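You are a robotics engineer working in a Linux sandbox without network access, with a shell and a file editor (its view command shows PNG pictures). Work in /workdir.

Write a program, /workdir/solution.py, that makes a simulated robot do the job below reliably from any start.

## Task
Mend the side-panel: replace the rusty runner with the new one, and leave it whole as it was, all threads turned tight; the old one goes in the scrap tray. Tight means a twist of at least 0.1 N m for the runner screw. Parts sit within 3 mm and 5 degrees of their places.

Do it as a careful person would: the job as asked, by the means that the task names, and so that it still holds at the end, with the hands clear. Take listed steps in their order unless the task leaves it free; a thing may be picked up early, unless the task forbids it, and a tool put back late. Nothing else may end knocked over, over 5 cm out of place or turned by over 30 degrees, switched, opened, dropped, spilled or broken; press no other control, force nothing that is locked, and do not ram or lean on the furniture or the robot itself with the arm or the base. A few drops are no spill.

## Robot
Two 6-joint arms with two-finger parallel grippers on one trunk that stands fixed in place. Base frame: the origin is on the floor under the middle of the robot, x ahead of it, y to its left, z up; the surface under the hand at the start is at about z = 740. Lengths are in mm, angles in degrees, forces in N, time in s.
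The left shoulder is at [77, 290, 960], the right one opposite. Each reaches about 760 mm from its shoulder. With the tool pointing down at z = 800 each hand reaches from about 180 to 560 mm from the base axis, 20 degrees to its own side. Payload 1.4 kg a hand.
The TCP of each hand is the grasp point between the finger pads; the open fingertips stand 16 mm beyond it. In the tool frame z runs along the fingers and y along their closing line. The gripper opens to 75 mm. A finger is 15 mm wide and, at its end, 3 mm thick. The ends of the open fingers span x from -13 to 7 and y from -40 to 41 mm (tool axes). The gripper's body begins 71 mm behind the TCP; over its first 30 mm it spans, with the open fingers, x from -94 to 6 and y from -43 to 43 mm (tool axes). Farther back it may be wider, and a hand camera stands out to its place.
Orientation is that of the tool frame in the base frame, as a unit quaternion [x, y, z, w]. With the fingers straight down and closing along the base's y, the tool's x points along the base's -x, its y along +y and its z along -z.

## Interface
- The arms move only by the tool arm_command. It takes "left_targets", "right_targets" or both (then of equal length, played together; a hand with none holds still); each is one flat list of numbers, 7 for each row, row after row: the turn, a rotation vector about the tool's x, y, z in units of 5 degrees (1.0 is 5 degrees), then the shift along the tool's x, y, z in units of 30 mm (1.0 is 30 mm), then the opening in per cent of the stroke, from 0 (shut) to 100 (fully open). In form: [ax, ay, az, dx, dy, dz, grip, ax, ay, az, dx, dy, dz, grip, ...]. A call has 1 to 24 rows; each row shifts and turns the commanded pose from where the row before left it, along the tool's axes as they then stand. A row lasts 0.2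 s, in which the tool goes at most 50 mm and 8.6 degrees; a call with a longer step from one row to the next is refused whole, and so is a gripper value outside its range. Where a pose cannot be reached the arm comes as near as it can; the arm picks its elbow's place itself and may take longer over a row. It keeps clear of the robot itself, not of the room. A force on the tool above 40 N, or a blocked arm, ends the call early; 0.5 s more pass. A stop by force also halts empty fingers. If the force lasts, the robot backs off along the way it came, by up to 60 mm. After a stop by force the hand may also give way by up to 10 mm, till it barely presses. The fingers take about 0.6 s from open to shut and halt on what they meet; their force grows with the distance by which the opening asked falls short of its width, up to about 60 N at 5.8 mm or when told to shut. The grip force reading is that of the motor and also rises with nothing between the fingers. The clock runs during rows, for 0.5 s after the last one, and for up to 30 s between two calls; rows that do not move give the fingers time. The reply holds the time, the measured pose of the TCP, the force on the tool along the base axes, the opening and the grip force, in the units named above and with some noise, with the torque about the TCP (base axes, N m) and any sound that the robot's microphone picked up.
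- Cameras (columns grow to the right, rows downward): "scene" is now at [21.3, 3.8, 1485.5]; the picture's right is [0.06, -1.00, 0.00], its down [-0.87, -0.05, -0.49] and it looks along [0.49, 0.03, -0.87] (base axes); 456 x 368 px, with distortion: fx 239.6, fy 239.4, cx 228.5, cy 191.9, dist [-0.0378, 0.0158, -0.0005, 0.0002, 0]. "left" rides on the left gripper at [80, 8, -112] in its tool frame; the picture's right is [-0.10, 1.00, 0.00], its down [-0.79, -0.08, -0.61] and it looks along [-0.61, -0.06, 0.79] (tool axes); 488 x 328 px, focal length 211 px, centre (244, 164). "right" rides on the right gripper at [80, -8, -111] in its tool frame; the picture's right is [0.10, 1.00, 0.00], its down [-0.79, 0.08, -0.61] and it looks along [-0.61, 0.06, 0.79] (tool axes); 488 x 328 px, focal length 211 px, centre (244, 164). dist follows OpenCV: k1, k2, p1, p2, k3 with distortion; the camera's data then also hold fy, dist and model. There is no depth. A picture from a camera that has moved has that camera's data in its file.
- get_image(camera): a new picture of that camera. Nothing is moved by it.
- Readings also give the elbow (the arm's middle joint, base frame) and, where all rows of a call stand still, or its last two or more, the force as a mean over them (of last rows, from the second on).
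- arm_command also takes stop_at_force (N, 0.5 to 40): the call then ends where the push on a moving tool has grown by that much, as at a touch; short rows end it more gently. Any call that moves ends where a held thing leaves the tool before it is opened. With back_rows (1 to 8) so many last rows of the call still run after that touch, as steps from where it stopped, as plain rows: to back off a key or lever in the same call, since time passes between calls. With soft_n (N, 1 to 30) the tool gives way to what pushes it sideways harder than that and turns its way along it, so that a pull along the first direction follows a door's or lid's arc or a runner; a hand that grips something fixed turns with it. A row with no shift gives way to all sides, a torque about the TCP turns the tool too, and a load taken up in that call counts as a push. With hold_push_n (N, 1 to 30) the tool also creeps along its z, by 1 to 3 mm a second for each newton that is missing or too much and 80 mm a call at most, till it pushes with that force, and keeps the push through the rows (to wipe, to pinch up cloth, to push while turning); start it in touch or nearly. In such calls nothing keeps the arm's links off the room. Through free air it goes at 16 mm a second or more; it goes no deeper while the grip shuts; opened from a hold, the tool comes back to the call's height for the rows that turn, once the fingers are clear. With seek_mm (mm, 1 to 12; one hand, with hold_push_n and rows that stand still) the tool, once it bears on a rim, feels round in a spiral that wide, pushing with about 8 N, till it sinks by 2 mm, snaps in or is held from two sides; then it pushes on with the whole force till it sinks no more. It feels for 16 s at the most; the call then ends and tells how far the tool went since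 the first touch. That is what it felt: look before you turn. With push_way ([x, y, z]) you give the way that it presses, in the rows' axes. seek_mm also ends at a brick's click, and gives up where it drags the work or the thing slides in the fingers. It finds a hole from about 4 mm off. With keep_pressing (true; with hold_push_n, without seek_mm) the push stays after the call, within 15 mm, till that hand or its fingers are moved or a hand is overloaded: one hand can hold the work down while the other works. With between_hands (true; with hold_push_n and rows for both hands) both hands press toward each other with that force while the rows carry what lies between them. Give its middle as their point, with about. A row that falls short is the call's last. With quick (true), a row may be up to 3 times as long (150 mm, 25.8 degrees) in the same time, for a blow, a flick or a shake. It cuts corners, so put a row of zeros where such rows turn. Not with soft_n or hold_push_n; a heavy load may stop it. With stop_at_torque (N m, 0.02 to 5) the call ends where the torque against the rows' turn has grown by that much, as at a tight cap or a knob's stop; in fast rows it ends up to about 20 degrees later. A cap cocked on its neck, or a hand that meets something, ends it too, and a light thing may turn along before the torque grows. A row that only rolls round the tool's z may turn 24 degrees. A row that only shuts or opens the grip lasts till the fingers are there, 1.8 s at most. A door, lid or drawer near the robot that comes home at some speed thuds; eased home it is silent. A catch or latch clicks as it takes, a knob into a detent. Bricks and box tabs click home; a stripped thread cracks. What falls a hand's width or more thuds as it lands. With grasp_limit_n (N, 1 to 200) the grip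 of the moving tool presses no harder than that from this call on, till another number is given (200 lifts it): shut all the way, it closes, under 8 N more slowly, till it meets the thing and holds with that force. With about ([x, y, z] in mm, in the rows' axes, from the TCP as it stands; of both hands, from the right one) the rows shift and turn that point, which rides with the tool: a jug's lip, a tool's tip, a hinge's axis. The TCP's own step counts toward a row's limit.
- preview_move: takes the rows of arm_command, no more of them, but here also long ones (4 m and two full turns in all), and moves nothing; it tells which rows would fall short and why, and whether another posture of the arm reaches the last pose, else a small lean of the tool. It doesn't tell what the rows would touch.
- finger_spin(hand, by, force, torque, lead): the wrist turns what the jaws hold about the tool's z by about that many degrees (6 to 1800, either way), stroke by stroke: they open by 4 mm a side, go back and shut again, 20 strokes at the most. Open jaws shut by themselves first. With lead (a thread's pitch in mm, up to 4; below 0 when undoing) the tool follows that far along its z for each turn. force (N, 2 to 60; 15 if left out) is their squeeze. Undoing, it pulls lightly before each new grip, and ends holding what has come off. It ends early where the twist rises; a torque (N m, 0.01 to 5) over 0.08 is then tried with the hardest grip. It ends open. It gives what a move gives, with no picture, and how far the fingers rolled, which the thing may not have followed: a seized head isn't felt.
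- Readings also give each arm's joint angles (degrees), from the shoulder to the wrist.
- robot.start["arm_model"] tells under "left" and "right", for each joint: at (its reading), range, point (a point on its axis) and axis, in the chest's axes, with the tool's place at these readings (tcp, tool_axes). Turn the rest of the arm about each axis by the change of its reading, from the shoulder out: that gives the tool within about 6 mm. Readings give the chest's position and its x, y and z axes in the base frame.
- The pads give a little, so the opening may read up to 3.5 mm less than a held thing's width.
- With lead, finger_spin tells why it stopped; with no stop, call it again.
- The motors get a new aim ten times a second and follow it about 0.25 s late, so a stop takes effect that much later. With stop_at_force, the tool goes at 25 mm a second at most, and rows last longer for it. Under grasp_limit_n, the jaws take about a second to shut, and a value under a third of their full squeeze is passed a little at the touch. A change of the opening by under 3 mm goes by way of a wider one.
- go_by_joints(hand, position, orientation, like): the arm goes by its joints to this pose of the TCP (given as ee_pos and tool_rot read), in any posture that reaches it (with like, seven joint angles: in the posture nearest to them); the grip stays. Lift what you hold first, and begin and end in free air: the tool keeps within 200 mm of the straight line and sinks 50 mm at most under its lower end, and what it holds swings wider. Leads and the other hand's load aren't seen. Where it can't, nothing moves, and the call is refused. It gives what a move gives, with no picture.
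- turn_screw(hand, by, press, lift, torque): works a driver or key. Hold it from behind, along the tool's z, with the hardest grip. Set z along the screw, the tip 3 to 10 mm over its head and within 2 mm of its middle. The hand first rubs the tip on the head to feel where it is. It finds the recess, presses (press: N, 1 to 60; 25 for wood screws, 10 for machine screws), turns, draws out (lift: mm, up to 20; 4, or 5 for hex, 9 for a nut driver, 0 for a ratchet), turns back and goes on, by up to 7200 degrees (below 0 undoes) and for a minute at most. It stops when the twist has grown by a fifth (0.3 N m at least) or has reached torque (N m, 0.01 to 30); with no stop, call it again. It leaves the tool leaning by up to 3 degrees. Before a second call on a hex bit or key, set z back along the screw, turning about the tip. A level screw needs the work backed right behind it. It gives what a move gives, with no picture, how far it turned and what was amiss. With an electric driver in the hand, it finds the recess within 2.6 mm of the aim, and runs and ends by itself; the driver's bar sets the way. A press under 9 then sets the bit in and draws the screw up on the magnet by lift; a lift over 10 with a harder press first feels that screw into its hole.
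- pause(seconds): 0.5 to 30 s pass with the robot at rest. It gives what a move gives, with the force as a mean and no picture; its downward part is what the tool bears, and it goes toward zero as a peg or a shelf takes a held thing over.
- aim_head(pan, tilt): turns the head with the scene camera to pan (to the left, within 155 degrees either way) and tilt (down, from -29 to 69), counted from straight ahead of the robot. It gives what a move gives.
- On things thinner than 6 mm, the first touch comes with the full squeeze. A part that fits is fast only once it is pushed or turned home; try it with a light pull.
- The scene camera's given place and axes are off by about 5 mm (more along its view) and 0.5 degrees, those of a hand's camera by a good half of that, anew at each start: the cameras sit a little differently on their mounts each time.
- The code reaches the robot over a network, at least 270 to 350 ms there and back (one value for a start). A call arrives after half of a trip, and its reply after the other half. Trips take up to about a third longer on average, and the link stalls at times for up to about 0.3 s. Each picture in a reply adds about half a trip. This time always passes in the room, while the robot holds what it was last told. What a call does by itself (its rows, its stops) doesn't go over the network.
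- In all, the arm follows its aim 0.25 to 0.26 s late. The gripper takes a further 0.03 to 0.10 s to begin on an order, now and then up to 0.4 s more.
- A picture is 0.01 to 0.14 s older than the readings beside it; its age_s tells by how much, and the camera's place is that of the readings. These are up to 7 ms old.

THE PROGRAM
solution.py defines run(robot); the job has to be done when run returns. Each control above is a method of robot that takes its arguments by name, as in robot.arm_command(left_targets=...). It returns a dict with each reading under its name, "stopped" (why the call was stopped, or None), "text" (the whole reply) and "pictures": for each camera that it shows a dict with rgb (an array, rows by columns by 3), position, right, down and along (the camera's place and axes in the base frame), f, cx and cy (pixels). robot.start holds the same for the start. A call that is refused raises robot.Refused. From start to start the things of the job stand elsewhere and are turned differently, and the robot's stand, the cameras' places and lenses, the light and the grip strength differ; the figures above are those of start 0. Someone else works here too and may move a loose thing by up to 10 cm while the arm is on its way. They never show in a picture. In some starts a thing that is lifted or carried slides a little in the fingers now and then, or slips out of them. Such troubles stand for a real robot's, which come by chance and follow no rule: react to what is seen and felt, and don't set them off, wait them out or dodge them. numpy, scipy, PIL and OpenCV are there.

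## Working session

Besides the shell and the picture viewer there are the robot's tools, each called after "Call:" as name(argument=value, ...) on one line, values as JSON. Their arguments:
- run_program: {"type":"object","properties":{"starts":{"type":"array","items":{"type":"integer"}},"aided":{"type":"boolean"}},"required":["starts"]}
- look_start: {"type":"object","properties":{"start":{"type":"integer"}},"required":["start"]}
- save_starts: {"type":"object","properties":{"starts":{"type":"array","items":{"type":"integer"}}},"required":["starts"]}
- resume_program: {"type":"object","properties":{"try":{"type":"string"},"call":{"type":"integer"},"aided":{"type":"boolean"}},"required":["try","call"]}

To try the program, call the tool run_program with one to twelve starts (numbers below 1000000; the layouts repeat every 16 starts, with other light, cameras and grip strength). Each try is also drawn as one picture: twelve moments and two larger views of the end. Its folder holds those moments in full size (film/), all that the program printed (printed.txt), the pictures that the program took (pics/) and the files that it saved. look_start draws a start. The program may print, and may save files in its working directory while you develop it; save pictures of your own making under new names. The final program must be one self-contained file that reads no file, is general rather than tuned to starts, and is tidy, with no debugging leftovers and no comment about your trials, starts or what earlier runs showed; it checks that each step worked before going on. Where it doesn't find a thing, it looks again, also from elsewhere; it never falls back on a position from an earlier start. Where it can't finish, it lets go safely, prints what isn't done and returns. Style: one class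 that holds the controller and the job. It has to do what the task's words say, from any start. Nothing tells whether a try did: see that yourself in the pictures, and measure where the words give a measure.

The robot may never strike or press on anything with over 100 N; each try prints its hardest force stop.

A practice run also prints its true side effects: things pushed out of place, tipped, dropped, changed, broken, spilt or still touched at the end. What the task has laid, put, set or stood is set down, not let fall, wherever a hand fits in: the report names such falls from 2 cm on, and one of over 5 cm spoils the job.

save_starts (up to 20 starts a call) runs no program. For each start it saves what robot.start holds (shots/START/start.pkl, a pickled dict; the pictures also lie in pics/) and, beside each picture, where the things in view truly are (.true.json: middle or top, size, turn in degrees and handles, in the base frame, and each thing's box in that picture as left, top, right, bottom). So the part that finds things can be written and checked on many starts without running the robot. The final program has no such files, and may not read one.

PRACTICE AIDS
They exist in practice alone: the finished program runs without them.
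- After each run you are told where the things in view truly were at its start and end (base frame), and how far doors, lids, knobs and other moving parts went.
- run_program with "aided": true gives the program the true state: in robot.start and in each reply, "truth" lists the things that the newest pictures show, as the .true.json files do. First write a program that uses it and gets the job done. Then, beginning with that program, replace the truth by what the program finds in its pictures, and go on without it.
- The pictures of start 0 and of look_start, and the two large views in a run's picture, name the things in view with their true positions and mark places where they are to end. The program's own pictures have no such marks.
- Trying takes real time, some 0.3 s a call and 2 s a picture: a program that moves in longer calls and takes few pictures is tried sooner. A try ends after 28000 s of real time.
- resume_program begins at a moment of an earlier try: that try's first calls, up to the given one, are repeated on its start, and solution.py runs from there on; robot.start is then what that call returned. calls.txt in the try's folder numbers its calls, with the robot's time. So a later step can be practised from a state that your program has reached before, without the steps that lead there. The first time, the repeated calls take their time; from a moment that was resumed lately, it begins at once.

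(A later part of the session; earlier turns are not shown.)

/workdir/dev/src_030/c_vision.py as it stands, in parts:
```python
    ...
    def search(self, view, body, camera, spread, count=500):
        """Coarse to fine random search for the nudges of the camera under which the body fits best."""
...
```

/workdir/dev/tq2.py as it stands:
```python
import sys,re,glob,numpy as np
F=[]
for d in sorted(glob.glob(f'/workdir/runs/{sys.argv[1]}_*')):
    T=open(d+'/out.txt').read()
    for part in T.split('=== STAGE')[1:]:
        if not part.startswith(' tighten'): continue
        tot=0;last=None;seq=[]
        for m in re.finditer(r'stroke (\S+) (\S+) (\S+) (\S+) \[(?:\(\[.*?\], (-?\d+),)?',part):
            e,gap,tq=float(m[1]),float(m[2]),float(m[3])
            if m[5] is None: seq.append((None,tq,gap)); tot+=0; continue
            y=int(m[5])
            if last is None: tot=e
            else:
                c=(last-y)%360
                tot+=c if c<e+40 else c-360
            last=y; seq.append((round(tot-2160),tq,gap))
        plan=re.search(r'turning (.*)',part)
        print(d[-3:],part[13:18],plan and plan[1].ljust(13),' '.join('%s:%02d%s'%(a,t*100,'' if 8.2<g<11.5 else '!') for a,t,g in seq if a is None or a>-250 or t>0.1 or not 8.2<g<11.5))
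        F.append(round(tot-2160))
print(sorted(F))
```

Call:
run_program(starts=[109,141,125,77,122,106,74,101,111,97,96,100], aided=true)

```text
start 109: the program ran to its end; ended at 2300 s after 1153 calls; force stops 0; side effects: none; picture: runs/031_start109/film.png
truly, at the start (base frame, mm): runner middle [611.0, -330.0, 746.0], turned -4.0 degrees; rusty runner middle [515.0, -70.0, 773.0], turned -90.0 degrees; scrap tray top [522.0, 280.0, 744.0], turned 7.0 degrees; oak side-panel middle [540.0, -70.0, 766.0], turned -90.0 degrees; cross screwdriver middle [547.0, -458.0, 755.0], turned -35.0 degrees; scrap tray middle [522.0, 280.0, 754.0], turned 7.0 degrees
truly, at the end (base frame, mm): runner middle [515.0, -70.0, 773.0], turned -90.0 degrees; runner screw middle [515.0, 35.0, 765.0], turned 153.0 degrees; runner screw middle [515.0, -60.0, 765.0], turned 12.0 degrees; runner screw middle [515.0, -155.0, 765.0], turned -176.0 degrees; rusty runner middle [524.0, 278.0, 750.0], turned 7.0 degrees; oak side-panel middle [540.0, -70.0, 766.0], turned -90.0 degrees; scrap tray middle [522.0, 280.0, 754.0], turned 7.0 degrees; electric cross screwdriver shaft middle [699.0, -147.0, 795.0], turned to -0.0 degrees (shut 0.0, open 360.0); tool block middle [699.0, -147.0, 775.0], turned -112.0 degrees; way bar (green end pushed in: it drives in; red: o middle [704.0, -149.0, 848.0], slid to -5.0 (shut -5.0, open 5.0); electric cross screwdriver middle [700.0, -147.0, 899.0], turned -112.0 degrees; leaflet middle [843.0, 169.0, 873.0], turned -77.0 degrees; cross screwdriver middle [547.0, -458.0, 755.0], turned -35.0 degrees
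truly, parts that move: electric cross screwdriver shaft turns from 0 (shut) to 360 (open) degrees: -0 at the start, -0 to -0 on the way, -0 at the end; way bar (green end pushed in: it drives in; red: o slides from -5 (shut) to 5 (open) mm: -5 at the start, -5 to -5 on the way, -5 at the end
FAILED 
real s 2908

start 141: the program ran to its end; ended at 2301 s after 1151 calls; force stops 0; side effects: runner screw is still touched; picture: runs/031_start141/film.png
truly, at the start (base frame, mm): runner middle [611.0, -330.0, 746.0], turned -4.0 degrees; rusty runner middle [515.0, -70.0, 773.0], turned -90.0 degrees; scrap tray top [522.0, 280.0, 744.0], turned 7.0 degrees; oak side-panel middle [540.0, -70.0, 766.0], turned -90.0 degrees; electric cross screwdriver middle [700.0, -147.0, 899.0], turned -112.0 degrees; scrap tray middle [522.0, 280.0, 754.0], turned 7.0 degrees; cross screwdriver middle [547.0, -458.0, 755.0], turned -35.0 degrees
truly, at the end (base frame, mm): runner middle [515.0, -69.0, 773.0], turned -90.0 degrees; runner screw middle [515.0, 35.0, 765.0], turned -47.0 degrees; runner screw middle [515.0, -60.0, 765.0], turned -119.0 degrees; runner screw middle [515.0, -155.0, 765.0], turned -164.0 degrees; rusty runner middle [525.0, 279.0, 750.0], turned 6.0 degrees; scrap tray top [522.0, 280.0, 744.0], turned 7.0 degrees; oak side-panel middle [540.0, -70.0, 766.0], turned -90.0 degrees; scrap tray middle [522.0, 280.0, 754.0], turned 7.0 degrees; tool block middle [699.0, -147.0, 775.0], turned -112.0 degrees; electric cross screwdriver shaft middle [699.0, -147.0, 795.0], turned to -0.0 degrees (shut 0.0, open 360.0); way bar (green end pushed in: it drives in; red: o middle [704.0, -149.0, 848.0], slid to -5.0 (shut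 -5.0, open 5.0); electric cross screwdriver middle [700.0, -147.0, 899.0], turned -112.0 degrees; leaflet middle [843.0, 169.0, 873.0], turned -77.0 degrees; cross screwdriver middle [547.0, -458.0, 755.0], turned -35.0 degrees
truly, parts that move: electric cross screwdriver shaft turns from 0 (shut) to 360 (open) degrees: -0 at the start, -0 to -0 on the way, -0 at the end; way bar (green end pushed in: it drives in; red: o slides from -5 (shut) to 5 (open) mm: -5 at the start, -5 to -5 on the way, -5 at the end
Looking for the new runner: the right hand lost what it carried.
Looking for the new runner: the right hand lost what it carried.
FAILED 
real s 2882

start 125: the program ran to its end; ended at 2302 s after 1195 calls; force stops 0; side effects: none; picture: runs/031_start125/film.png
truly, at the start (base frame, mm): runner middle [611.0, -330.0, 746.0], turned -4.0 degrees; rusty runner middle [515.0, -70.0, 773.0], turned -90.0 degrees; scrap tray middle [522.0, 280.0, 754.0], turned 7.0 degrees; cross screwdriver middle [547.0, -458.0, 755.0], turned -35.0 degrees; oak side-panel middle [540.0, -70.0, 766.0], turned -90.0 degrees
truly, at the end (base frame, mm): runner middle [515.0, -70.0, 773.0], turned -90.0 degrees; runner screw middle [515.0, 35.0, 765.0], turned -78.0 degrees; runner screw middle [515.0, -60.0, 765.0], turned -75.0 degrees; runner screw middle [515.0, -155.0, 765.0], turned -120.0 degrees; rusty runner middle [538.0, 283.0, 750.0], turned 6.0 degrees; scrap tray top [522.0, 280.0, 744.0], turned 7.0 degrees; oak side-panel middle [540.0, -70.0, 766.0], turned -90.0 degrees; scrap tray middle [522.0, 280.0, 754.0], turned 7.0 degrees; electric cross screwdriver shaft middle [699.0, -147.0, 795.0], turned to -0.0 degrees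 (shut 0.0, open 360.0); tool block middle [699.0, -147.0, 775.0], turned -112.0 degrees; way bar (green end pushed in: it drives in; red: o middle [704.0, -149.0, 848.0], slid to -5.0 (shut -5.0, open 5.0); electric cross screwdriver middle [700.0, -147.0, 899.0], turned -112.0 degrees; leaflet middle [843.0, 169.0, 873.0], turned -77.0 degrees; cross screwdriver middle [547.0, -458.0, 755.0], turned -35.0 degrees
truly, parts that move: way bar (green end pushed in: it drives in; red: o slides from -5 (shut) to 5 (open) mm: -5 at the start, -5 to -5 on the way, -5 at the end; electric cross screwdriver shaft turns from 0 (shut) to 360 (open) degrees: -0 at the start, -0 to -0 on the way, -0 at the end
FAILED 
real s 2988

start 77: the program ran to its end; ended at 2301 s after 1190 calls; force stops 0; side effects: runner new is still touched; picture: runs/031_start77/film.png
truly, at the start (base frame, mm): runner middle [611.0, -330.0, 746.0], turned -4.0 degrees; rusty runner middle [515.0, -70.0, 773.0], turned -90.0 degrees; scrap tray top [522.0, 280.0, 744.0], turned 7.0 degrees; oak side-panel middle [540.0, -70.0, 766.0], turned -90.0 degrees; scrap tray middle [522.0, 280.0, 754.0], turned 7.0 degrees; electric cross screwdriver middle [700.0, -147.0, 899.0], turned -112.0 degrees; cross screwdriver middle [547.0, -458.0, 755.0], turned -35.0 degrees; tool block middle [699.0, -147.0, 775.0], turned -112.0 degrees
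truly, at the end (base frame, mm): runner middle [515.0, -70.0, 773.0], turned -90.0 degrees; runner screw middle [515.0, 35.0, 765.0], turned -113.0 degrees; runner screw middle [515.0, -60.0, 765.0], turned -102.0 degrees; rusty runner middle [524.0, 280.0, 750.0], turned 10.0 degrees; oak side-panel middle [540.0, -70.0, 766.0], turned -90.0 degrees; scrap tray middle [522.0, 280.0, 754.0], turned 7.0 degrees; tool block middle [699.0, -147.0, 775.0], turned -112.0 degrees; electric cross screwdriver shaft middle [699.0, -147.0, 795.0], turned to -0.0 degrees (shut 0.0, open 360.0); way bar (green end pushed in: it drives in; red: o middle [704.0, -149.0, 848.0], slid to -5.0 (shut -5.0, open 5.0); electric cross screwdriver middle [700.0, -147.0, 899.0], turned -112.0 degrees; leaflet middle [843.0, 169.0, 873.0], turned -77.0 degrees; cross screwdriver middle [547.0, -458.0, 755.0], turned -35.0 degrees
truly, parts that move: electric cross screwdriver shaft turns from 0 (shut) to 360 (open) degrees: -0 at the start, -0 to -0 on the way, -0 at the end; way bar (green end pushed in: it drives in; red: o slides from -5 (shut) to 5 (open) mm: -5 at the start, -5 to -5 on the way, -5 at the end
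FAILED 
real s 2927

start 122: the program ran to its end; ended at 2302 s after 1170 calls; force stops 0; side effects: runner new is still touched; runner screw is still touched; picture: runs/031_start122/film.png
truly, at the start (base frame, mm): runner middle [537.0, -171.0, 746.0], turned -4.0 degrees; rusty runner middle [515.0, 80.0, 773.0], turned -90.0 degrees; cross screwdriver middle [531.0, -293.0, 755.0], turned 7.0 degrees; scrap tray middle [519.0, 415.0, 754.0], turned 23.0 degrees; oak side-panel middle [540.0, 80.0, 766.0], turned -90.0 degrees
truly, at the end (base frame, mm): runner middle [515.0, 80.0, 773.0], turned -90.0 degrees; runner screw middle [515.0, 185.0, 765.0], turned 139.0 degrees; rusty runner middle [519.0, 417.0, 750.0], turned 22.0 degrees; scrap tray top [519.0, 415.0, 744.0], turned 23.0 degrees; oak side-panel middle [540.0, 80.0, 766.0], turned -90.0 degrees; scrap tray middle [519.0, 415.0, 754.0], turned 23.0 degrees; tool block middle [665.0, -66.0, 775.0], turned -100.0 degrees; electric cross screwdriver shaft middle [665.0, -66.0, 795.0], turned to -0.0 degrees (shut 0.0, open 360.0); electric cross screwdriver middle [666.0, -66.0, 899.0], turned -99.0 degrees; cross screwdriver middle [531.0, -293.0, 755.0], turned 7.0 degrees; leaflet middle [849.0, 426.0, 873.0], turned -79.0 degrees
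truly, parts that move: way bar (green end pushed in: it drives in; red: o slides from -5 (shut) to 5 (open) mm: -5 at the start, -5 to -5 on the way, -5 at the end; electric cross screwdriver shaft turns from 0 (shut) to 360 (open) degrees: -0 at the start, -0 to -0 on the way, -0 at the end
FAILED 
real s 2826

start 106: the program ran to its end; ended at 2301 s after 1181 calls; force stops 0; side effects: runner screw is still touched; picture: runs/031_start106/film.png
truly, at the start (base frame, mm): runner middle [537.0, -171.0, 746.0], turned -4.0 degrees; rusty runner middle [515.0, 80.0, 773.0], turned -90.0 degrees; scrap tray top [519.0, 415.0, 744.0], turned 23.0 degrees; oak side-panel middle [540.0, 80.0, 766.0], turned -90.0 degrees; scrap tray middle [519.0, 415.0, 754.0], turned 23.0 degrees; cross screwdriver middle [531.0, -293.0, 755.0], turned 7.0 degrees; electric cross screwdriver middle [666.0, -66.0, 899.0], turned -99.0 degrees; way bar (green end pushed in: it drives in; red: o middle [670.0, -67.0, 848.0], slid to -5.0 (shut -5.0, open 5.0); electric cross screwdriver shaft middle [665.0, -66.0, 795.0], turned to -0.0 degrees (shut 0.0, open 360.0); tool block middle [665.0, -66.0, 775.0], turned -100.0 degrees
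truly, at the end (base frame, mm): runner middle [515.0, 80.0, 773.0], turned -90.0 degrees; runner screw middle [515.0, 185.0, 771.0], turned -69.0 degrees; runner screw middle [515.0, 90.0, 771.0], turned -62.0 degrees; runner screw middle [515.0, -5.0, 765.0], turned -37.0 degrees; rusty runner middle [520.0, 417.0, 750.0], turned 22.0 degrees; scrap tray top [519.0, 415.0, 744.0], turned 23.0 degrees; oak side-panel middle [540.0, 80.0, 766.0], turned -90.0 degrees; tool block middle [665.0, -66.0, 775.0], turned -100.0 degrees; electric cross screwdriver middle [666.0, -66.0, 899.0], turned -99.0 degrees; cross screwdriver middle [531.0, -293.0, 755.0], turned 7.0 degrees; scrap tray middle [519.0, 415.0, 754.0], turned 23.0 degrees
truly, parts that move: way bar (green end pushed in: it drives in; red: o slides from -5 (shut) to 5 (open) mm: -5 at the start, -5 to -5 on the way, -5 at the end; electric cross screwdriver shaft turns from 0 (shut) to 360 (open) degrees: -0 at the start, -0 to -0 on the way, -0 at the end
FAILED 
real s 2607

start 74: the program ran to its end; ended at 2301 s after 1173 calls; force stops 0; side effects: runner new is still touched; picture: runs/031_start74/film.png
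truly, at the start (base frame, mm): runner middle [537.0, -171.0, 746.0], turned -4.0 degrees; rusty runner middle [515.0, 80.0, 773.0], turned -90.0 degrees; cross screwdriver middle [531.0, -293.0, 755.0], turned 7.0 degrees; oak side-panel middle [540.0, 80.0, 766.0], turned -90.0 degrees; scrap tray middle [519.0, 415.0, 754.0], turned 23.0 degrees
truly, at the end (base frame, mm): runner middle [516.0, 81.0, 773.0], turned -90.0 degrees; runner screw middle [515.0, 90.0, 765.0], turned -44.0 degrees; rusty runner middle [523.0, 418.0, 750.0], turned 22.0 degrees; oak side-panel middle [540.0, 80.0, 766.0], turned -90.0 degrees; tool block middle [665.0, -66.0, 775.0], turned -100.0 degrees; electric cross screwdriver shaft middle [665.0, -66.0, 795.0], turned to -0.0 degrees (shut 0.0, open 360.0); electric cross screwdriver middle [666.0, -66.0, 899.0], turned -99.0 degrees; scrap tray middle [519.0, 415.0, 754.0], turned 23.0 degrees; cross screwdriver middle [531.0, -293.0, 755.0], turned 7.0 degrees
truly, parts that move: way bar (green end pushed in: it drives in; red: o slides from -5 (shut) to 5 (open) mm: -5 at the start, -5 to -5 on the way, -5 at the end; electric cross screwdriver shaft turns from 0 (shut) to 360 (open) degrees: -0 at the start, -0 to -0 on the way, -0 at the end
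FAILED 
real s 2669

start 101: the program ran to its end; ended at 1531 s after 719 calls; force stops 0; side effects: none; picture: runs/031_start101/film.png
truly, at the start (base frame, mm): runner middle [465.0, -309.0, 746.0], turned 7.0 degrees; rusty runner middle [465.0, -70.0, 773.0], turned -90.0 degrees; scrap tray top [512.0, 288.0, 744.0], turned 13.0 degrees; oak side-panel middle [490.0, -70.0, 766.0], turned -90.0 degrees; electric cross screwdriver middle [649.0, -185.0, 899.0], turned -110.0 degrees; cross screwdriver middle [411.0, -433.0, 755.0], turned 6.0 degrees; tool block middle [648.0, -185.0, 775.0], turned -110.0 degrees; scrap tray middle [512.0, 288.0, 754.0], turned 13.0 degrees
truly, at the end (base frame, mm): runner middle [466.0, -70.0, 773.0], turned -90.0 degrees; runner screw middle [465.0, 35.0, 765.0], turned 177.0 degrees; runner screw middle [465.0, -155.0, 765.0], turned 160.0 degrees; rusty runner middle [514.0, 285.0, 750.0], turned 14.0 degrees; scrap tray top [512.0, 288.0, 744.0], turned 13.0 degrees; cross screwdriver middle [411.0, -433.0, 755.0], turned 6.0 degrees; scrap tray middle [512.0, 288.0, 754.0], turned 13.0 degrees; left side arm middle [305.0, 741.0, 765.0], turned 156.0 degrees; right side arm middle [459.0, 742.0, 765.0], turned 28.0 degrees
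truly, parts that move: electric cross screwdriver shaft turns from 0 (shut) to 360 (open) degrees: -0 at the start, -0 to -0 on the way, -0 at the end; way bar (green end pushed in: it drives in; red: o slides from -5 (shut) to 5 (open) mm: -5 at the start, -5 to -5 on the way, -5 at the end
Looking for the rusty runner: the left hand lost what it carried.
The side-panel is mended.
real s 2215

start 111: the program ran to its end; ended at 1399 s after 671 calls; force stops 0; side effects: none; picture: runs/031_start111/film.png
truly, at the start (base frame, mm): runner middle [451.0, -337.0, 746.0], turned -10.0 degrees; runner screw middle [415.0, -205.0, 765.0], turned -90.0 degrees; rusty runner middle [415.0, -120.0, 773.0], turned -90.0 degrees; scrap tray top [424.0, 207.0, 744.0], turned -4.0 degrees; scrap tray middle [424.0, 207.0, 754.0], turned -4.0 degrees; oak side-panel middle [440.0, -120.0, 766.0], turned -90.0 degrees; cross screwdriver middle [393.0, -464.0, 755.0], turned 9.0 degrees; electric cross screwdriver middle [639.0, -100.0, 899.0], turned -58.0 degrees; tool block middle [638.0, -101.0, 775.0], turned -58.0 degrees
truly, at the end (base frame, mm): runner middle [415.0, -120.0, 773.0], turned -90.0 degrees; runner screw middle [415.0, -15.0, 765.0], turned -124.0 degrees; runner screw middle [415.0, -110.0, 765.0], turned -135.0 degrees; runner screw middle [415.0, -205.0, 765.0], turned 148.0 degrees; rusty runner middle [424.0, 205.0, 750.0], turned -2.0 degrees; scrap tray top [424.0, 207.0, 744.0], turned -4.0 degrees; cross screwdriver middle [393.0, -464.0, 755.0], turned 9.0 degrees; left side arm middle [255.0, 691.0, 765.0], turned 156.0 degrees; scrap tray middle [424.0, 207.0, 754.0], turned -4.0 degrees; right side arm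 middle [409.0, 692.0, 765.0], turned 28.0 degrees; oak side-panel middle [440.0, -120.0, 766.0], turned -90.0 degrees
truly, parts that move: way bar (green end pushed in: it drives in; red: o slides from -5 (shut) to 5 (open) mm: -5 at the start, -5 to -5 on the way, -5 at the end; electric cross screwdriver shaft turns from 0 (shut) to 360 (open) degrees: -0 at the start, -0 to -0 on the way, -0 at the end
Looking for the new runner: the right hand lost what it carried.
The side-panel is mended.
real s 2089

start 97: the program ran to its end; ended at 1517 s after 749 calls; force stops 0; side effects: none; picture: runs/031_start97/film.png
truly, at the start (base frame, mm): runner middle [475.0, -277.0, 746.0], turned -4.0 degrees; rusty runner middle [415.0, -20.0, 773.0], turned -90.0 degrees; scrap tray top [429.0, 306.0, 744.0], turned -7.0 degrees; oak side-panel middle [440.0, -20.0, 766.0], turned -90.0 degrees; electric cross screwdriver middle [576.0, -147.0, 899.0], turned -84.0 degrees; scrap tray middle [429.0, 306.0, 754.0], turned -7.0 degrees; tool block middle [575.0, -147.0, 775.0], turned -84.0 degrees; cross screwdriver middle [424.0, -392.0, 755.0], turned 5.0 degrees
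truly, at the end (base frame, mm): runner middle [415.0, -20.0, 773.0], turned -90.0 degrees; runner screw middle [415.0, 85.0, 765.0], turned -146.0 degrees; runner screw middle [415.0, -105.0, 765.0], turned -149.0 degrees; rusty runner middle [429.0, 302.0, 750.0], turned -6.0 degrees; scrap tray top [429.0, 306.0, 744.0], turned -7.0 degrees; cross screwdriver middle [424.0, -392.0, 755.0], turned 5.0 degrees; scrap tray middle [429.0, 306.0, 754.0], turned -7.0 degrees; left side arm middle [255.0, 791.0, 765.0], turned 156.0 degrees; electric cross screwdriver middle [576.0, -147.0, 899.0], turned -84.0 degrees; right side arm middle [409.0, 792.0, 765.0], turned 28.0 degrees
truly, parts that move: way bar (green end pushed in: it drives in; red: o slides from -5 (shut) to 5 (open) mm: -5 at the start, -5 to -5 on the way, -5 at the end; electric cross screwdriver shaft turns from 0 (shut) to 360 (open) degrees: -0 at the start, -0 to -0 on the way, -0 at the end
Looking for the new runner: the right hand lost what it carried.
The side-panel is mended.
real s 2197

start 96: the program ran to its end; ended at 1080 s after 503 calls; force stops 0; side effects: none; picture: runs/031_start96/film.png
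truly, at the start (base frame, mm): runner middle [450.0, -258.0, 746.0], turned 176.0 degrees; runner screw middle [415.0, 85.0, 765.0], turned -90.0 degrees; runner screw middle [415.0, -10.0, 765.0], turned -90.0 degrees; runner screw middle [415.0, -105.0, 765.0], turned -90.0 degrees; rusty runner middle [415.0, -20.0, 773.0], turned -90.0 degrees; scrap tray top [433.0, 336.0, 744.0], turned 6.0 degrees; oak side-panel middle [440.0, -20.0, 766.0], turned -90.0 degrees; electric cross screwdriver middle [591.0, -21.0, 899.0], turned -111.0 degrees; scrap tray middle [433.0, 336.0, 754.0], turned 6.0 degrees; cross screwdriver middle [394.0, -402.0, 755.0], turned -34.0 degrees; electric cross screwdriver shaft middle [590.0, -21.0, 795.0], turned to -0.0 degrees (shut 0.0, open 360.0); tool block middle [590.0, -21.0, 775.0], turned -111.0 degrees
truly, at the end (base frame, mm): runner middle [415.0, -20.0, 773.0], turned -90.0 degrees; runner screw middle [415.0, 85.0, 765.0], turned 144.0 degrees; runner screw middle [415.0, -10.0, 765.0], turned 162.0 degrees; rusty runner middle [440.0, 332.0, 750.0], turned 6.0 degrees; scrap tray top [433.0, 336.0, 744.0], turned 6.0 degrees; cross screwdriver middle [394.0, -402.0, 755.0], turned -34.0 degrees; scrap tray middle [433.0, 336.0, 754.0], turned 6.0 degrees; left side arm middle [255.0, 791.0, 765.0], turned 156.0 degrees
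truly, parts that move: electric cross screwdriver shaft turns from 0 (shut) to 360 (open) degrees: -0 at the start, -0 to -0 on the way, -0 at the end; way bar (green end pushed in: it drives in; red: o slides from -5 (shut) to 5 (open) mm: -5 at the start, -5 to -5 on the way, -5 at the end
The side-panel is mended.
real s 1761

start 100: the program ran to its end; ended at 1225 s after 586 calls; force stops 0; side effects: none; picture: runs/031_start100/film.png
truly, at the start (base frame, mm): runner middle [479.0, -202.0, 746.0], turned -17.0 degrees; runner screw middle [415.0, 135.0, 765.0], turned -90.0 degrees; runner screw middle [415.0, -55.0, 765.0], turned -90.0 degrees; rusty runner middle [415.0, 30.0, 773.0], turned -90.0 degrees; scrap tray top [413.0, 412.0, 744.0], turned 26.0 degrees; oak side-panel middle [440.0, 30.0, 766.0], turned -90.0 degrees; electric cross screwdriver middle [607.0, -5.0, 899.0], turned -75.0 degrees; scrap tray middle [413.0, 412.0, 754.0], turned 26.0 degrees; cross screwdriver middle [511.0, -323.0, 755.0], turned -6.0 degrees; tool block middle [606.0, -6.0, 775.0], turned -75.0 degrees
truly, at the end (base frame, mm): runner middle [415.0, 30.0, 773.0], turned -90.0 degrees; runner screw middle [415.0, 135.0, 765.0], turned -166.0 degrees; rusty runner middle [417.0, 409.0, 750.0], turned 26.0 degrees; scrap tray top [413.0, 412.0, 744.0], turned 26.0 degrees; scrap tray middle [413.0, 412.0, 754.0], turned 26.0 degrees; cross screwdriver middle [511.0, -323.0, 755.0], turned -6.0 degrees
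truly, parts that move: way bar (green end pushed in: it drives in; red: o slides from -5 (shut) to 5 (open) mm: -5 at the start, -5 to -5 on the way, -5 at the end; electric cross screwdriver shaft turns from 0 (shut) to 360 (open) degrees: -0 at the start, -0 to -0 on the way, -0 at the end
The side-panel is mended.
real s 1915
```

```bash
cd /workdir; python3 dev/tq2.py 031 | cut -c1-260; for s in 109 106; do grep "STAGE\|turning" runs/031_start$s/out.txt; done; grep -c MOVED runs/031_*/out.txt; grep -h "   out" runs/031_*/out.txt | awk '{print $4}' | sort | uniq -c; sed -n '/tighten the third/,$p' runs/031_start125/out.txt | head -60 | cut -c1-170
```

```text
100 first right 14 100  -177:04 18:12 95:17 97:31 98:28 98:32
100 secon left 14 100   -163:05 39:19 93:18 95:24 95:19 98:23
100 third left 14 100   -163:00 36:08 121:15 123:16 124:25 125:17 127:17
101 first right 14 100  -216:03 -17:-1 104:22 107:15 111:16 114:24 116:20
101 secon right 14 100  -181:04 21:14 73:32 101:13 121:36 125:26
101 third left 14 100   -1162:11 -161:04 38:13 75:20 76:15 76:17 102:33
106 first right 23 50   -180:05 -82:01 15:15 32:28 36:35 37:25 38:27 38:13 39:30 40:28 59:20 59:17 82:13 82:24 84:28 84:32 84:21 93:27 93:30
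109 first right 14 100  -172:03 26:11 83:28 83:26 85:33 85:28
109 secon right 14 70   -216:09 -78:06 31:17 32:-1! 36:30 64:18 64:18 63:14 64:17 66:23 66:20 66:27
109 third left 18 40    -171:05 -92:01 -13:01 65:22 92:20 93:14 93:24 94:24 94:27 93:15 94:22 94:23 94:28
111 first right 14 100  -167:04 34:17 100:15 102:17 104:16 115:31
111 secon right 14 100  -168:03 24:06 80:26 93:35 94:-1! 96:33 98:17 101:17
111 third right 14 100  -161:02 27:12 91:27 90:19 98:36 102:22
122 first right 23 50   -2061:13 -180:06 -80:06 20:11 40:01! 40:20 97:23 97:28 97:28 97:30 99:32 99:30 99:36 99:33 99:34 99:17 99:30 99:27 99:31 99:31 99:25 99:31
122 secon left 14 100   -163:08 32:16 61:28 101:35 103:16 104:33
122 third left 14 100   -167:06 32:13 109:31 113:22 118:31 121:27
125 first right 14 100  -163:02 27:23 36:11 37:12 37:03! 48:22 48:22
125 secon right 14 70   -206:05 -66:02 44:18 44:18 45:13 50:16 51:12 51:11 51:14 51:10 51:34 52:18 52:35
125 third left 18 50    -181:04 -82:06 17:08 73:23 86:-5 86:-1 87:25 88:22 89:24 90:23 90:19 92:12 93:16 94:11 95:11 95:11 96:12 96:12 97:10 97:-4 98:15 99:19 100:27
141 first right 14 100  -166:02 32:14 37:25 77:19 83:20 86:19
141 secon right 14 70   -207:02 -67:05 37:22 37:23 38:23 39:26 39:24 65:15 65:16 82:23 82:20
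141 third left 18 50    -391:13 -194:04 -94:04 5:04 43:21 69:22 80:31 84:32 86:32 87:31 87:38 88:28 88:33 88:32 88:36 88:34
t74 first right 23 50   -1665:11 -876:13 -179:07 -81:06 18:12 35:31 37:27 69:22 69:06 79:19 79:14 84:18 84:15 84:25 90:23 90:27 95:27 95:28 95:30 95:36 95:28 95:33 95:31 95:30 95:28 95:31
t74 secon left 14 100   -160:03 39:17 99:21 100:21
t77 first right 14 100  -169:03 29:16 35:30 42:27 50:25 67:16
t77 secon right 14 70   -218:03 -75:05 53:18 53:13 72:24 73:33 84:23 84:19! 85:11 86:24 86:17 86:16
t77 third left 18 40    -1920:11 -184:05 -104:04 -25:03 51:03 52:19 78:20 83:18 85:15 85:15 92:07 97:26 97:33 98:26 98:26 99:17 100:22 100:22 101:28 101:31
t96 first right 14 100  -172:02 26:11 98:28 106:28 110:17 111:33
t96 secon right 14 100  -157:00 43:15 89:18 102:28 105:34 107:40
t96 third left 14 100   -1163:11 -168:04 32:11 87:35 108:23 117:25 119:22
t97 first right 14 100  -168:08 25:35 86:22 92:24 93:25 98:19
t97 secon right 14 100  -156:06 44:17 45:26 90:19 97:22 98:34
t97 third left 14 100   -1712:20 -1668:24 -1668:01! -1669:32 -1669:32 -1667:31
[-1667, 48, 52, 66, 67, 82, 85, 86, 86, 88, 93, 94, 95, 98, 98, 98, 98, 99, 100, 100, 101, 101, 102, 102, 104, 107, 111, 115, 116, 119, 121, 125, 127]
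#0 t=0 === STAGE find the panel
#17 t=39 === STAGE undo the first screw
#17 t=39 turning right 14 100
#58 t=137 === STAGE undo the second screw
#58 t=137 turning right 14 70
#116 t=254 === STAGE undo the third screw
#116 t=254 turning left 18 50
#373 t=749 === STAGE take the first screw out
#402 t=814 === STAGE take the second screw out
#426 t=867 === STAGE take the third screw out
#446 t=904 === STAGE scrap the rusty runner
#467 t=947 === STAGE seat the new runner
#510 t=1036 === STAGE put the third screw in
#532 t=1084 === STAGE put the first screw in
#555 t=1134 === STAGE put the second screw in
#576 t=1178 === STAGE tighten the first screw
#576 t=1178 turning right 14 100
#627 t=1301 === STAGE tighten the second screw
#627 t=1301 turning right 14 70
#726 t=1497 === STAGE tighten the third screw
#726 t=1497 turning left 18 40
#0 t=0 === STAGE find the panel
#17 t=36 === STAGE undo the first screw
#17 t=36 turning left 18 40
#355 t=706 === STAGE undo the second screw
#355 t=706 turning left 14 100
#429 t=855 === STAGE undo the third screw
#429 t=855 turning left 14 100
#516 t=1028 === STAGE take the first screw out
#537 t=1068 === STAGE take the second screw out
#560 t=1111 === STAGE take the third screw out
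#587 t=1162 === STAGE scrap the rusty runner
#612 t=1213 === STAGE seat the new runner
#656 t=1305 === STAGE put the third screw in
#676 t=1343 === STAGE put the first screw in
#697 t=1384 === STAGE put the second screw in
#721 t=1431 === STAGE tighten the first screw
#721 t=1431 turning right 23 50
runs/031_start100/out.txt:0
runs/031_start101/out.txt:0
runs/031_start106/out.txt:0
runs/031_start109/out.txt:0
runs/031_start111/out.txt:0
runs/031_start122/out.txt:0
runs/031_start125/out.txt:0
runs/031_start141/out.txt:0
runs/031_start74/out.txt:0
runs/031_start77/out.txt:0
runs/031_start96/out.txt:0
runs/031_start97/out.txt:0
      3 11.9
    266 15
   1266 20
     20 4.0
#725 t=1454 === STAGE tighten the third screw
#725 t=1454 turning left 18 50
#728 t=1465    lag [ 0.09 -2.2   1.93 -0.45  0.25  0.57] [ 1.18  0.81  0.57 -0.2   0.12 -0.07]
#730 t=1468    lag [ 0.05 -2.25  1.92 -0.65  0.27  0.39] [-1.11 -0.43 -0.24  0.17 -0.18  0.09]
#730 t=1468   settled 1 1.17
#733 t=1473 stroke 99 9.5 0.05 864 [([-25, 105, 31], -77, 0)]
#735 t=1476    out 20 12 2.3 (array([ 1.8, -0.5, -1.1]), array([-0.04,  0.  ,  0.  ]))
#736 t=1477    out 20 20 8.3 (array([-0.8,  0.2, -0.9]), array([-0.01, -0.04,  0.04]))
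#737 t=1478    out 20 28 16.5 (array([-1.7,  0.2, -1.2]), array([-0.03, -0.01,  0.  ]))
#739 t=1485    lag [ 0.1  -2.55  2.74 -1.34  0.28  0.23] [ 0.32 -0.1   0.75  0.19 -0.18  0.2 ]
#741 t=1489    lag [ 0.08 -2.64  2.55 -0.97  0.22  0.33] [-0.11  0.2  -1.23  0.05  0.03 -0.02]
#741 t=1489   settled 1 0.59
#744 t=1493 stroke 99 9.5 0.08 864 [([-25, 105, 31], -176, 0)]
#746 t=1496    out 20 12 1.5 (array([ 1.6, -0.2,  0. ]), array([ 0.  , -0.01,  0.04]))
#747 t=1497    out 20 20 7.7 (array([-0.6, -0.2, -0.1]), array([-0.01, -0.02,  0.01]))
#748 t=1499    out 20 28 16.0 (array([ 0.7, -0.1, -1. ]), array([-0.01, -0.03,  0.01]))
#750 t=1505    lag [ 0.02 -2.12  1.73 -0.38  0.19  0.19] [-0.12  0.47  0.47 -0.2   0.21  0.14]
#752 t=1508    lag [ 0.03 -2.71  2.64 -1.11  0.25  0.31] [-0.64 -0.16 -0.88  0.2  -0.22 -0.14]
#752 t=1508   settled 1 0.62
#755 t=1513 stroke 99 9.4 0.09 864 [([-25, 105, 31], 84, 0)]
#757 t=1516    out 20 12 2.3 (array([ 1.3, -1.7, -0.4]), array([-0.02,  0.01, -0.01]))
#758 t=1517    out 20 20 9.0 (array([ 1.1, -0.3, -0.5]), array([ 0.  , -0.02, -0.01]))
#759 t=1518    out 20 28 16.1 (array([-0.1, -0.5, -1. ]), array([-0.03, -0.01,  0.03]))
#761 t=1525    lag [ 0.1  -2.5   2.26 -0.79  0.31  0.45] [ 0.18 -0.32 -0.29 -0.06 -0.03 -0.1 ]
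#763 t=1528    lag [ 0.02 -2.21  1.6  -0.36  0.33  0.24] [-1.01  0.   -0.25 -0.09  0.    0.1 ]
#763 t=1528   settled 1 0.91
#766 t=1533 stroke 99 9.4 0.05 864 [([-25, 105, 30], -13, 0)]
#768 t=1536    out 20 12 1.4 (array([ 1.1, -0.1, -0.5]), array([ 0.06, -0.02, -0.02]))
#769 t=1537    out 20 20 9.5 (array([-0.1,  0.2, -0.8]), array([ 0.  , -0.04,  0.01]))
#770 t=1538    out 20 28 16.7 (array([ 0.2,  0.9, -0.6]), array([-0.01, -0.04, -0.03]))
#772 t=1545    lag [-0.03 -2.14  1.56 -0.24  0.13  0.29] [ 0.16  0.3   0.22 -0.03  0.25 -0.02]
#774 t=1548    lag [ 0.04 -2.25  1.74 -0.3   0.28  0.32] [ 0.39  0.24 -0.08 -0.11 -0.01  0.03]
#774 t=1548   settled 1 0.48
#777 t=1553 stroke 99 9.5 0.05 864 [([-25, 105, 30], -111, 0)]
#779 t=1556    out 20 12 1.8 (array([ 1.7, -0.7, -0.7]), array([-0.04,  0.01,  0.02]))
#780 t=1557    out 20 20 8.3 (array([-0.5,  0.6,  0.1]), array([-0.04, -0.02,  0.  ]))
#781 t=1558    out 20 28 16.7 (array([-0.9, -1.1, -1. ]), array([ 0.  , -0.04, -0.02]))
#783 t=1565    lag [-0.01 -2.43  2.18 -0.68 -0.05  0.03] [0.66 0.03 0.15 0.24 0.18 0.23]
#785 t=1569    lag [-0.03 -2.75  2.68 -1.1   0.17  0.18] [-0.69  0.25 -0.3   0.13 -0.25 -0.14]
#785 t=1569   settled 1 0.7
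#788 t=1573 stroke 99 9.5 0.05 864 [([-25, 105, 30], 151, 0)]
#790 t=1576    out 20 12 2.5 (array([ 3.9, -0.8, -1.5]), array([-0.04,  0.  , -0.01]))
#791 t=1577    out 20 20 8.2 (array([ 0. , -0.8, -1.4]), array([-0.01, -0.05,  0.  ]))
#792 t=1578    out 20 28 17.2 (array([-0.2,  0.7, -1.1]), array([ 0.01, -0.03, -0.04]))
#794 t=1585    lag [ 0.06 -2.87  3.14 -1.19  0.34  0.21] [ 1.19  1.07  0.55 -0.22 -0.07  0.06]
#796 t=1588    lag [ 0.05 -2.67  2.67 -0.84  0.31  0.26] [ 0.2   0.14 -0.06 -0.12  0.03 -0.02]
#796 t=1588   settled 1 0.29
#799 t=1593 stroke 99 9.5 0.08 864 [([-25, 105, 30], 52, 0)]
#801 t=1596    out 20 12 1.3 (array([ 2. , -0.1,  1.4]), array([-0.03,  0.01,  0.02]))
#802 t=1597    out 20 20 8.3 (array([ 0.6, -0.2, -0.8]), array([ 0.  , -0.05,  0.01]))
#803 t=1598    out 20 28 16.1 (array([-0.9, -0.2, -0.8]), array([-0.02, -0.03,  0.  ]))
#805 t=1604    lag [-0.03 -2.7   2.77 -1.05  0.28 -0.06] [-0.62  0.38  0.41  0.04 -0.05  0.2 ]
#807 t=1608    lag [ 0.13 -2.68  2.87 -1.01  0.49  0.19] [ 0.95 -0.03  0.37 -0.18 -0.08  0.02]
#807 t=1608   settled 1 0.81
#810 t=1613 stroke 99 9.5 0.03 864 [([-25, 105, 29], -48, 0)]
#812 t=1616    out 20 12 3.4 (array([ 3.2, -2. , -1.4]), array([-0.02,  0.01, -0.01]))
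#813 t=1617    out 20 20 7.3 (array([ 0. , -0.9, -1.5]), array([ 0.01, -0.02, -0.01]))
#814 t=1618    out 20 28 18.2 (array([ 0.1, -0.5, -1.8]), array([-0.01,  0.02, -0.01]))
#816 t=1625    lag [-0.03 -2.67  2.94 -1.2   0.22  0.02] [-0.23  0.21  0.77  0.13  0.11 -0.01]
#818 t=1629    lag [ 0.01 -2.49  2.22 -0.66  0.4   0.24] [-1.11 -0.54 -1.02 -0.06 -0.09 -0.17]
```

```bash
cd /workdir; sed -n '/tighten the third/,$p' runs/031_start97/out.txt | grep -v "lag\|settled\|  out" | cut -c1-150; grep -h "   out" runs/031_*/out.txt | python3 -c "
import sys,re,numpy as np
z=[float(re.search(r'array\(\[(.*?)\]',l)[1].split(',')[2]) for l in sys.stdin]; print(np.percentile(z,[0,1,5,50]))"; grep -h "PRINT\|WITHDRAW\|SOUND" runs/031_*/out.txt | cut -c1-170 | sort | uniq | head -40
```

```text
#570 t=1169 === STAGE tighten the third screw
#570 t=1169 turning left 14 100
#578 t=1188 stroke 199 9.2 0.07 864 [([-25, 105, 31], 148, 0)]
#579 t=1191    back [  3.81 -14.88  -0.52] 12.3 [-1.14  1.5   0.  ] False
#590 t=1209 stroke 199 9.2 0.03 864 [([-25, 105, 30], -115, 0)]
#591 t=1212    back [ 0.45  0.38 -0.39] -0.5 [-1.28  1.39  0.  ] True
#593 t=1216 stroke 199 9.6 0.08 864 [([-25, 105, 30], 55, 0)]
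#594 t=1219    back [-1.95  0.95 -0.44] -0.1 [-0.69  1.1   0.  ] True
#596 t=1223 stroke 199 9.2 0.06 864 [([-25, 105, 29], -146, 0)]
#597 t=1226    back [  4.05 -13.42  -0.39] 10.9 [-1.91  2.6   0.  ] False
#609 t=1248 stroke 199 9.6 0.04 864 [([-25, 105, 28], -77, 0)]
#610 t=1251    back [  3.36 -12.22   0.52] 10.0 [-2.92  4.1   0.  ] False
#625 t=1280 stroke 199 9.2 0.06 864 [([-25, 105, 27], -26, 0)]
#626 t=1283    back [  2.39 -11.22  -0.63] 9.5 [-3.64  5.6   0.  ] False
#637 t=1301 stroke 200 9.2 0.04 864 [([-25, 105, 27], 86, 0)]
#638 t=1304    back [ 4.16  9.15 -0.6 ] -10.0 [-4.88  4.1   0.  ] False
#649 t=1323 stroke 200 8.9 0.04 864 [([-25, 105, 26], -108, 0)]
#650 t=1326    back [ 1.16 -7.05 -0.4 ] 6.1 [-5.23  5.6   0.  ] False
#661 t=1345 stroke 199 9.2 0.09 864 [([-25, 105, 25], -35, 0)]
#662 t=1348    back [3.93 2.13 0.2 ] -3.5 [-6.41  4.96  0.  ] True
#664 t=1352 stroke 198 9.2 0.2 864 [([-25, 105, 25], -101, 0)]
#665 t=1355    back [ 4.74 -8.41  1.47] 6.0 [-7.83  6.46  0.  ] False
#676 t=1373 stroke 199 9.2 0.09 666 [([-25, 105, 25], -127, 0)]
#677 t=1377    back [ 0.57 -7.52 -0.19] 6.7 [-8.    7.96  0.  ] False
#692 t=1406 stroke 198 9.2 0.24 666 [([-25, 105, 25], -145, 0)]
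#693 t=1409    back [ 0.48 -9.14 -0.31] 8.3 [-8.15  9.46  0.  ] False
#704 t=1428 STOPPED stopped in row 9 (left hand): the held thing left the tool; the commanded pose is now the measured one
#704 t=1428 stroke 195 0.0 0.01 468 [([-25, 105, 25], -145, 0)]
#719 t=1460 stroke 197 8.9 0.32 468 [([-25, 105, 25], -144, 0)]
#720 t=1463    back [-2.    9.35 -0.44] -7.9 [-7.55  7.96  0.  ] False
#732 t=1484 stroke 198 9.2 0.32 271 [([-25, 105, 25], -144, 0)]
#733 t=1487    back [-1.42  8.14 -0.07] -7.0 [-7.12  6.46  0.  ] False
#745 t=1508 stroke 197 8.9 0.31 73 [([-25, 105, 25], -146, 0)]
#746 t=1510 KEEP
#746 t=1510 === STAGE take the hands away
#746 t=1510 WITHDRAW None
#749 t=1517 KEEP
#749 t=1517 PRINT The side-panel is mended.
#749 t=1517 PRINT real s 2197
[-2.4 -2.  -1.6 -0.7]
#1151 t=2300 PRINT FAILED 
#1151 t=2300 PRINT real s 2882
#1153 t=2300 PRINT FAILED 
#1153 t=2300 PRINT real s 2908
#1170 t=2302 PRINT FAILED 
#1170 t=2302 PRINT real s 2826
#1173 t=2300 PRINT FAILED 
#1173 t=2300 PRINT real s 2669
#1181 t=2301 PRINT FAILED 
#1181 t=2301 PRINT real s 2607
#1190 t=2301 PRINT FAILED 
#1190 t=2301 PRINT real s 2927
#1195 t=2302 PRINT FAILED 
#1195 t=2302 PRINT real s 2988
#223 t=516 PRINT Looking for the rusty runner: the left hand lost what it carried.
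#256 t=544 PRINT Looking for the new runner: the right hand lost what it carried.
#264 t=576 PRINT Looking for the new runner: the right hand lost what it carried.
#499 t=1014 PRINT Looking for the new runner: the right hand lost what it carried.
#500 t=1072 WITHDRAW None
#503 t=1080 PRINT The side-panel is mended.
#503 t=1080 PRINT real s 1761
#515 t=1046 PRINT Looking for the new runner: the right hand lost what it carried.
#583 t=1218 WITHDRAW None
#586 t=1225 PRINT The side-panel is mended.
#586 t=1225 PRINT real s 1915
#668 t=1392 WITHDRAW None
#671 t=1398 PRINT The side-panel is mended.
#671 t=1398 PRINT real s 2089
#716 t=1524 WITHDRAW None
#719 t=1531 PRINT The side-panel is mended.
#719 t=1531 PRINT real s 2215
#746 t=1510 WITHDRAW None
#749 t=1517 PRINT The side-panel is mended.
#749 t=1517 PRINT real s 2197
```

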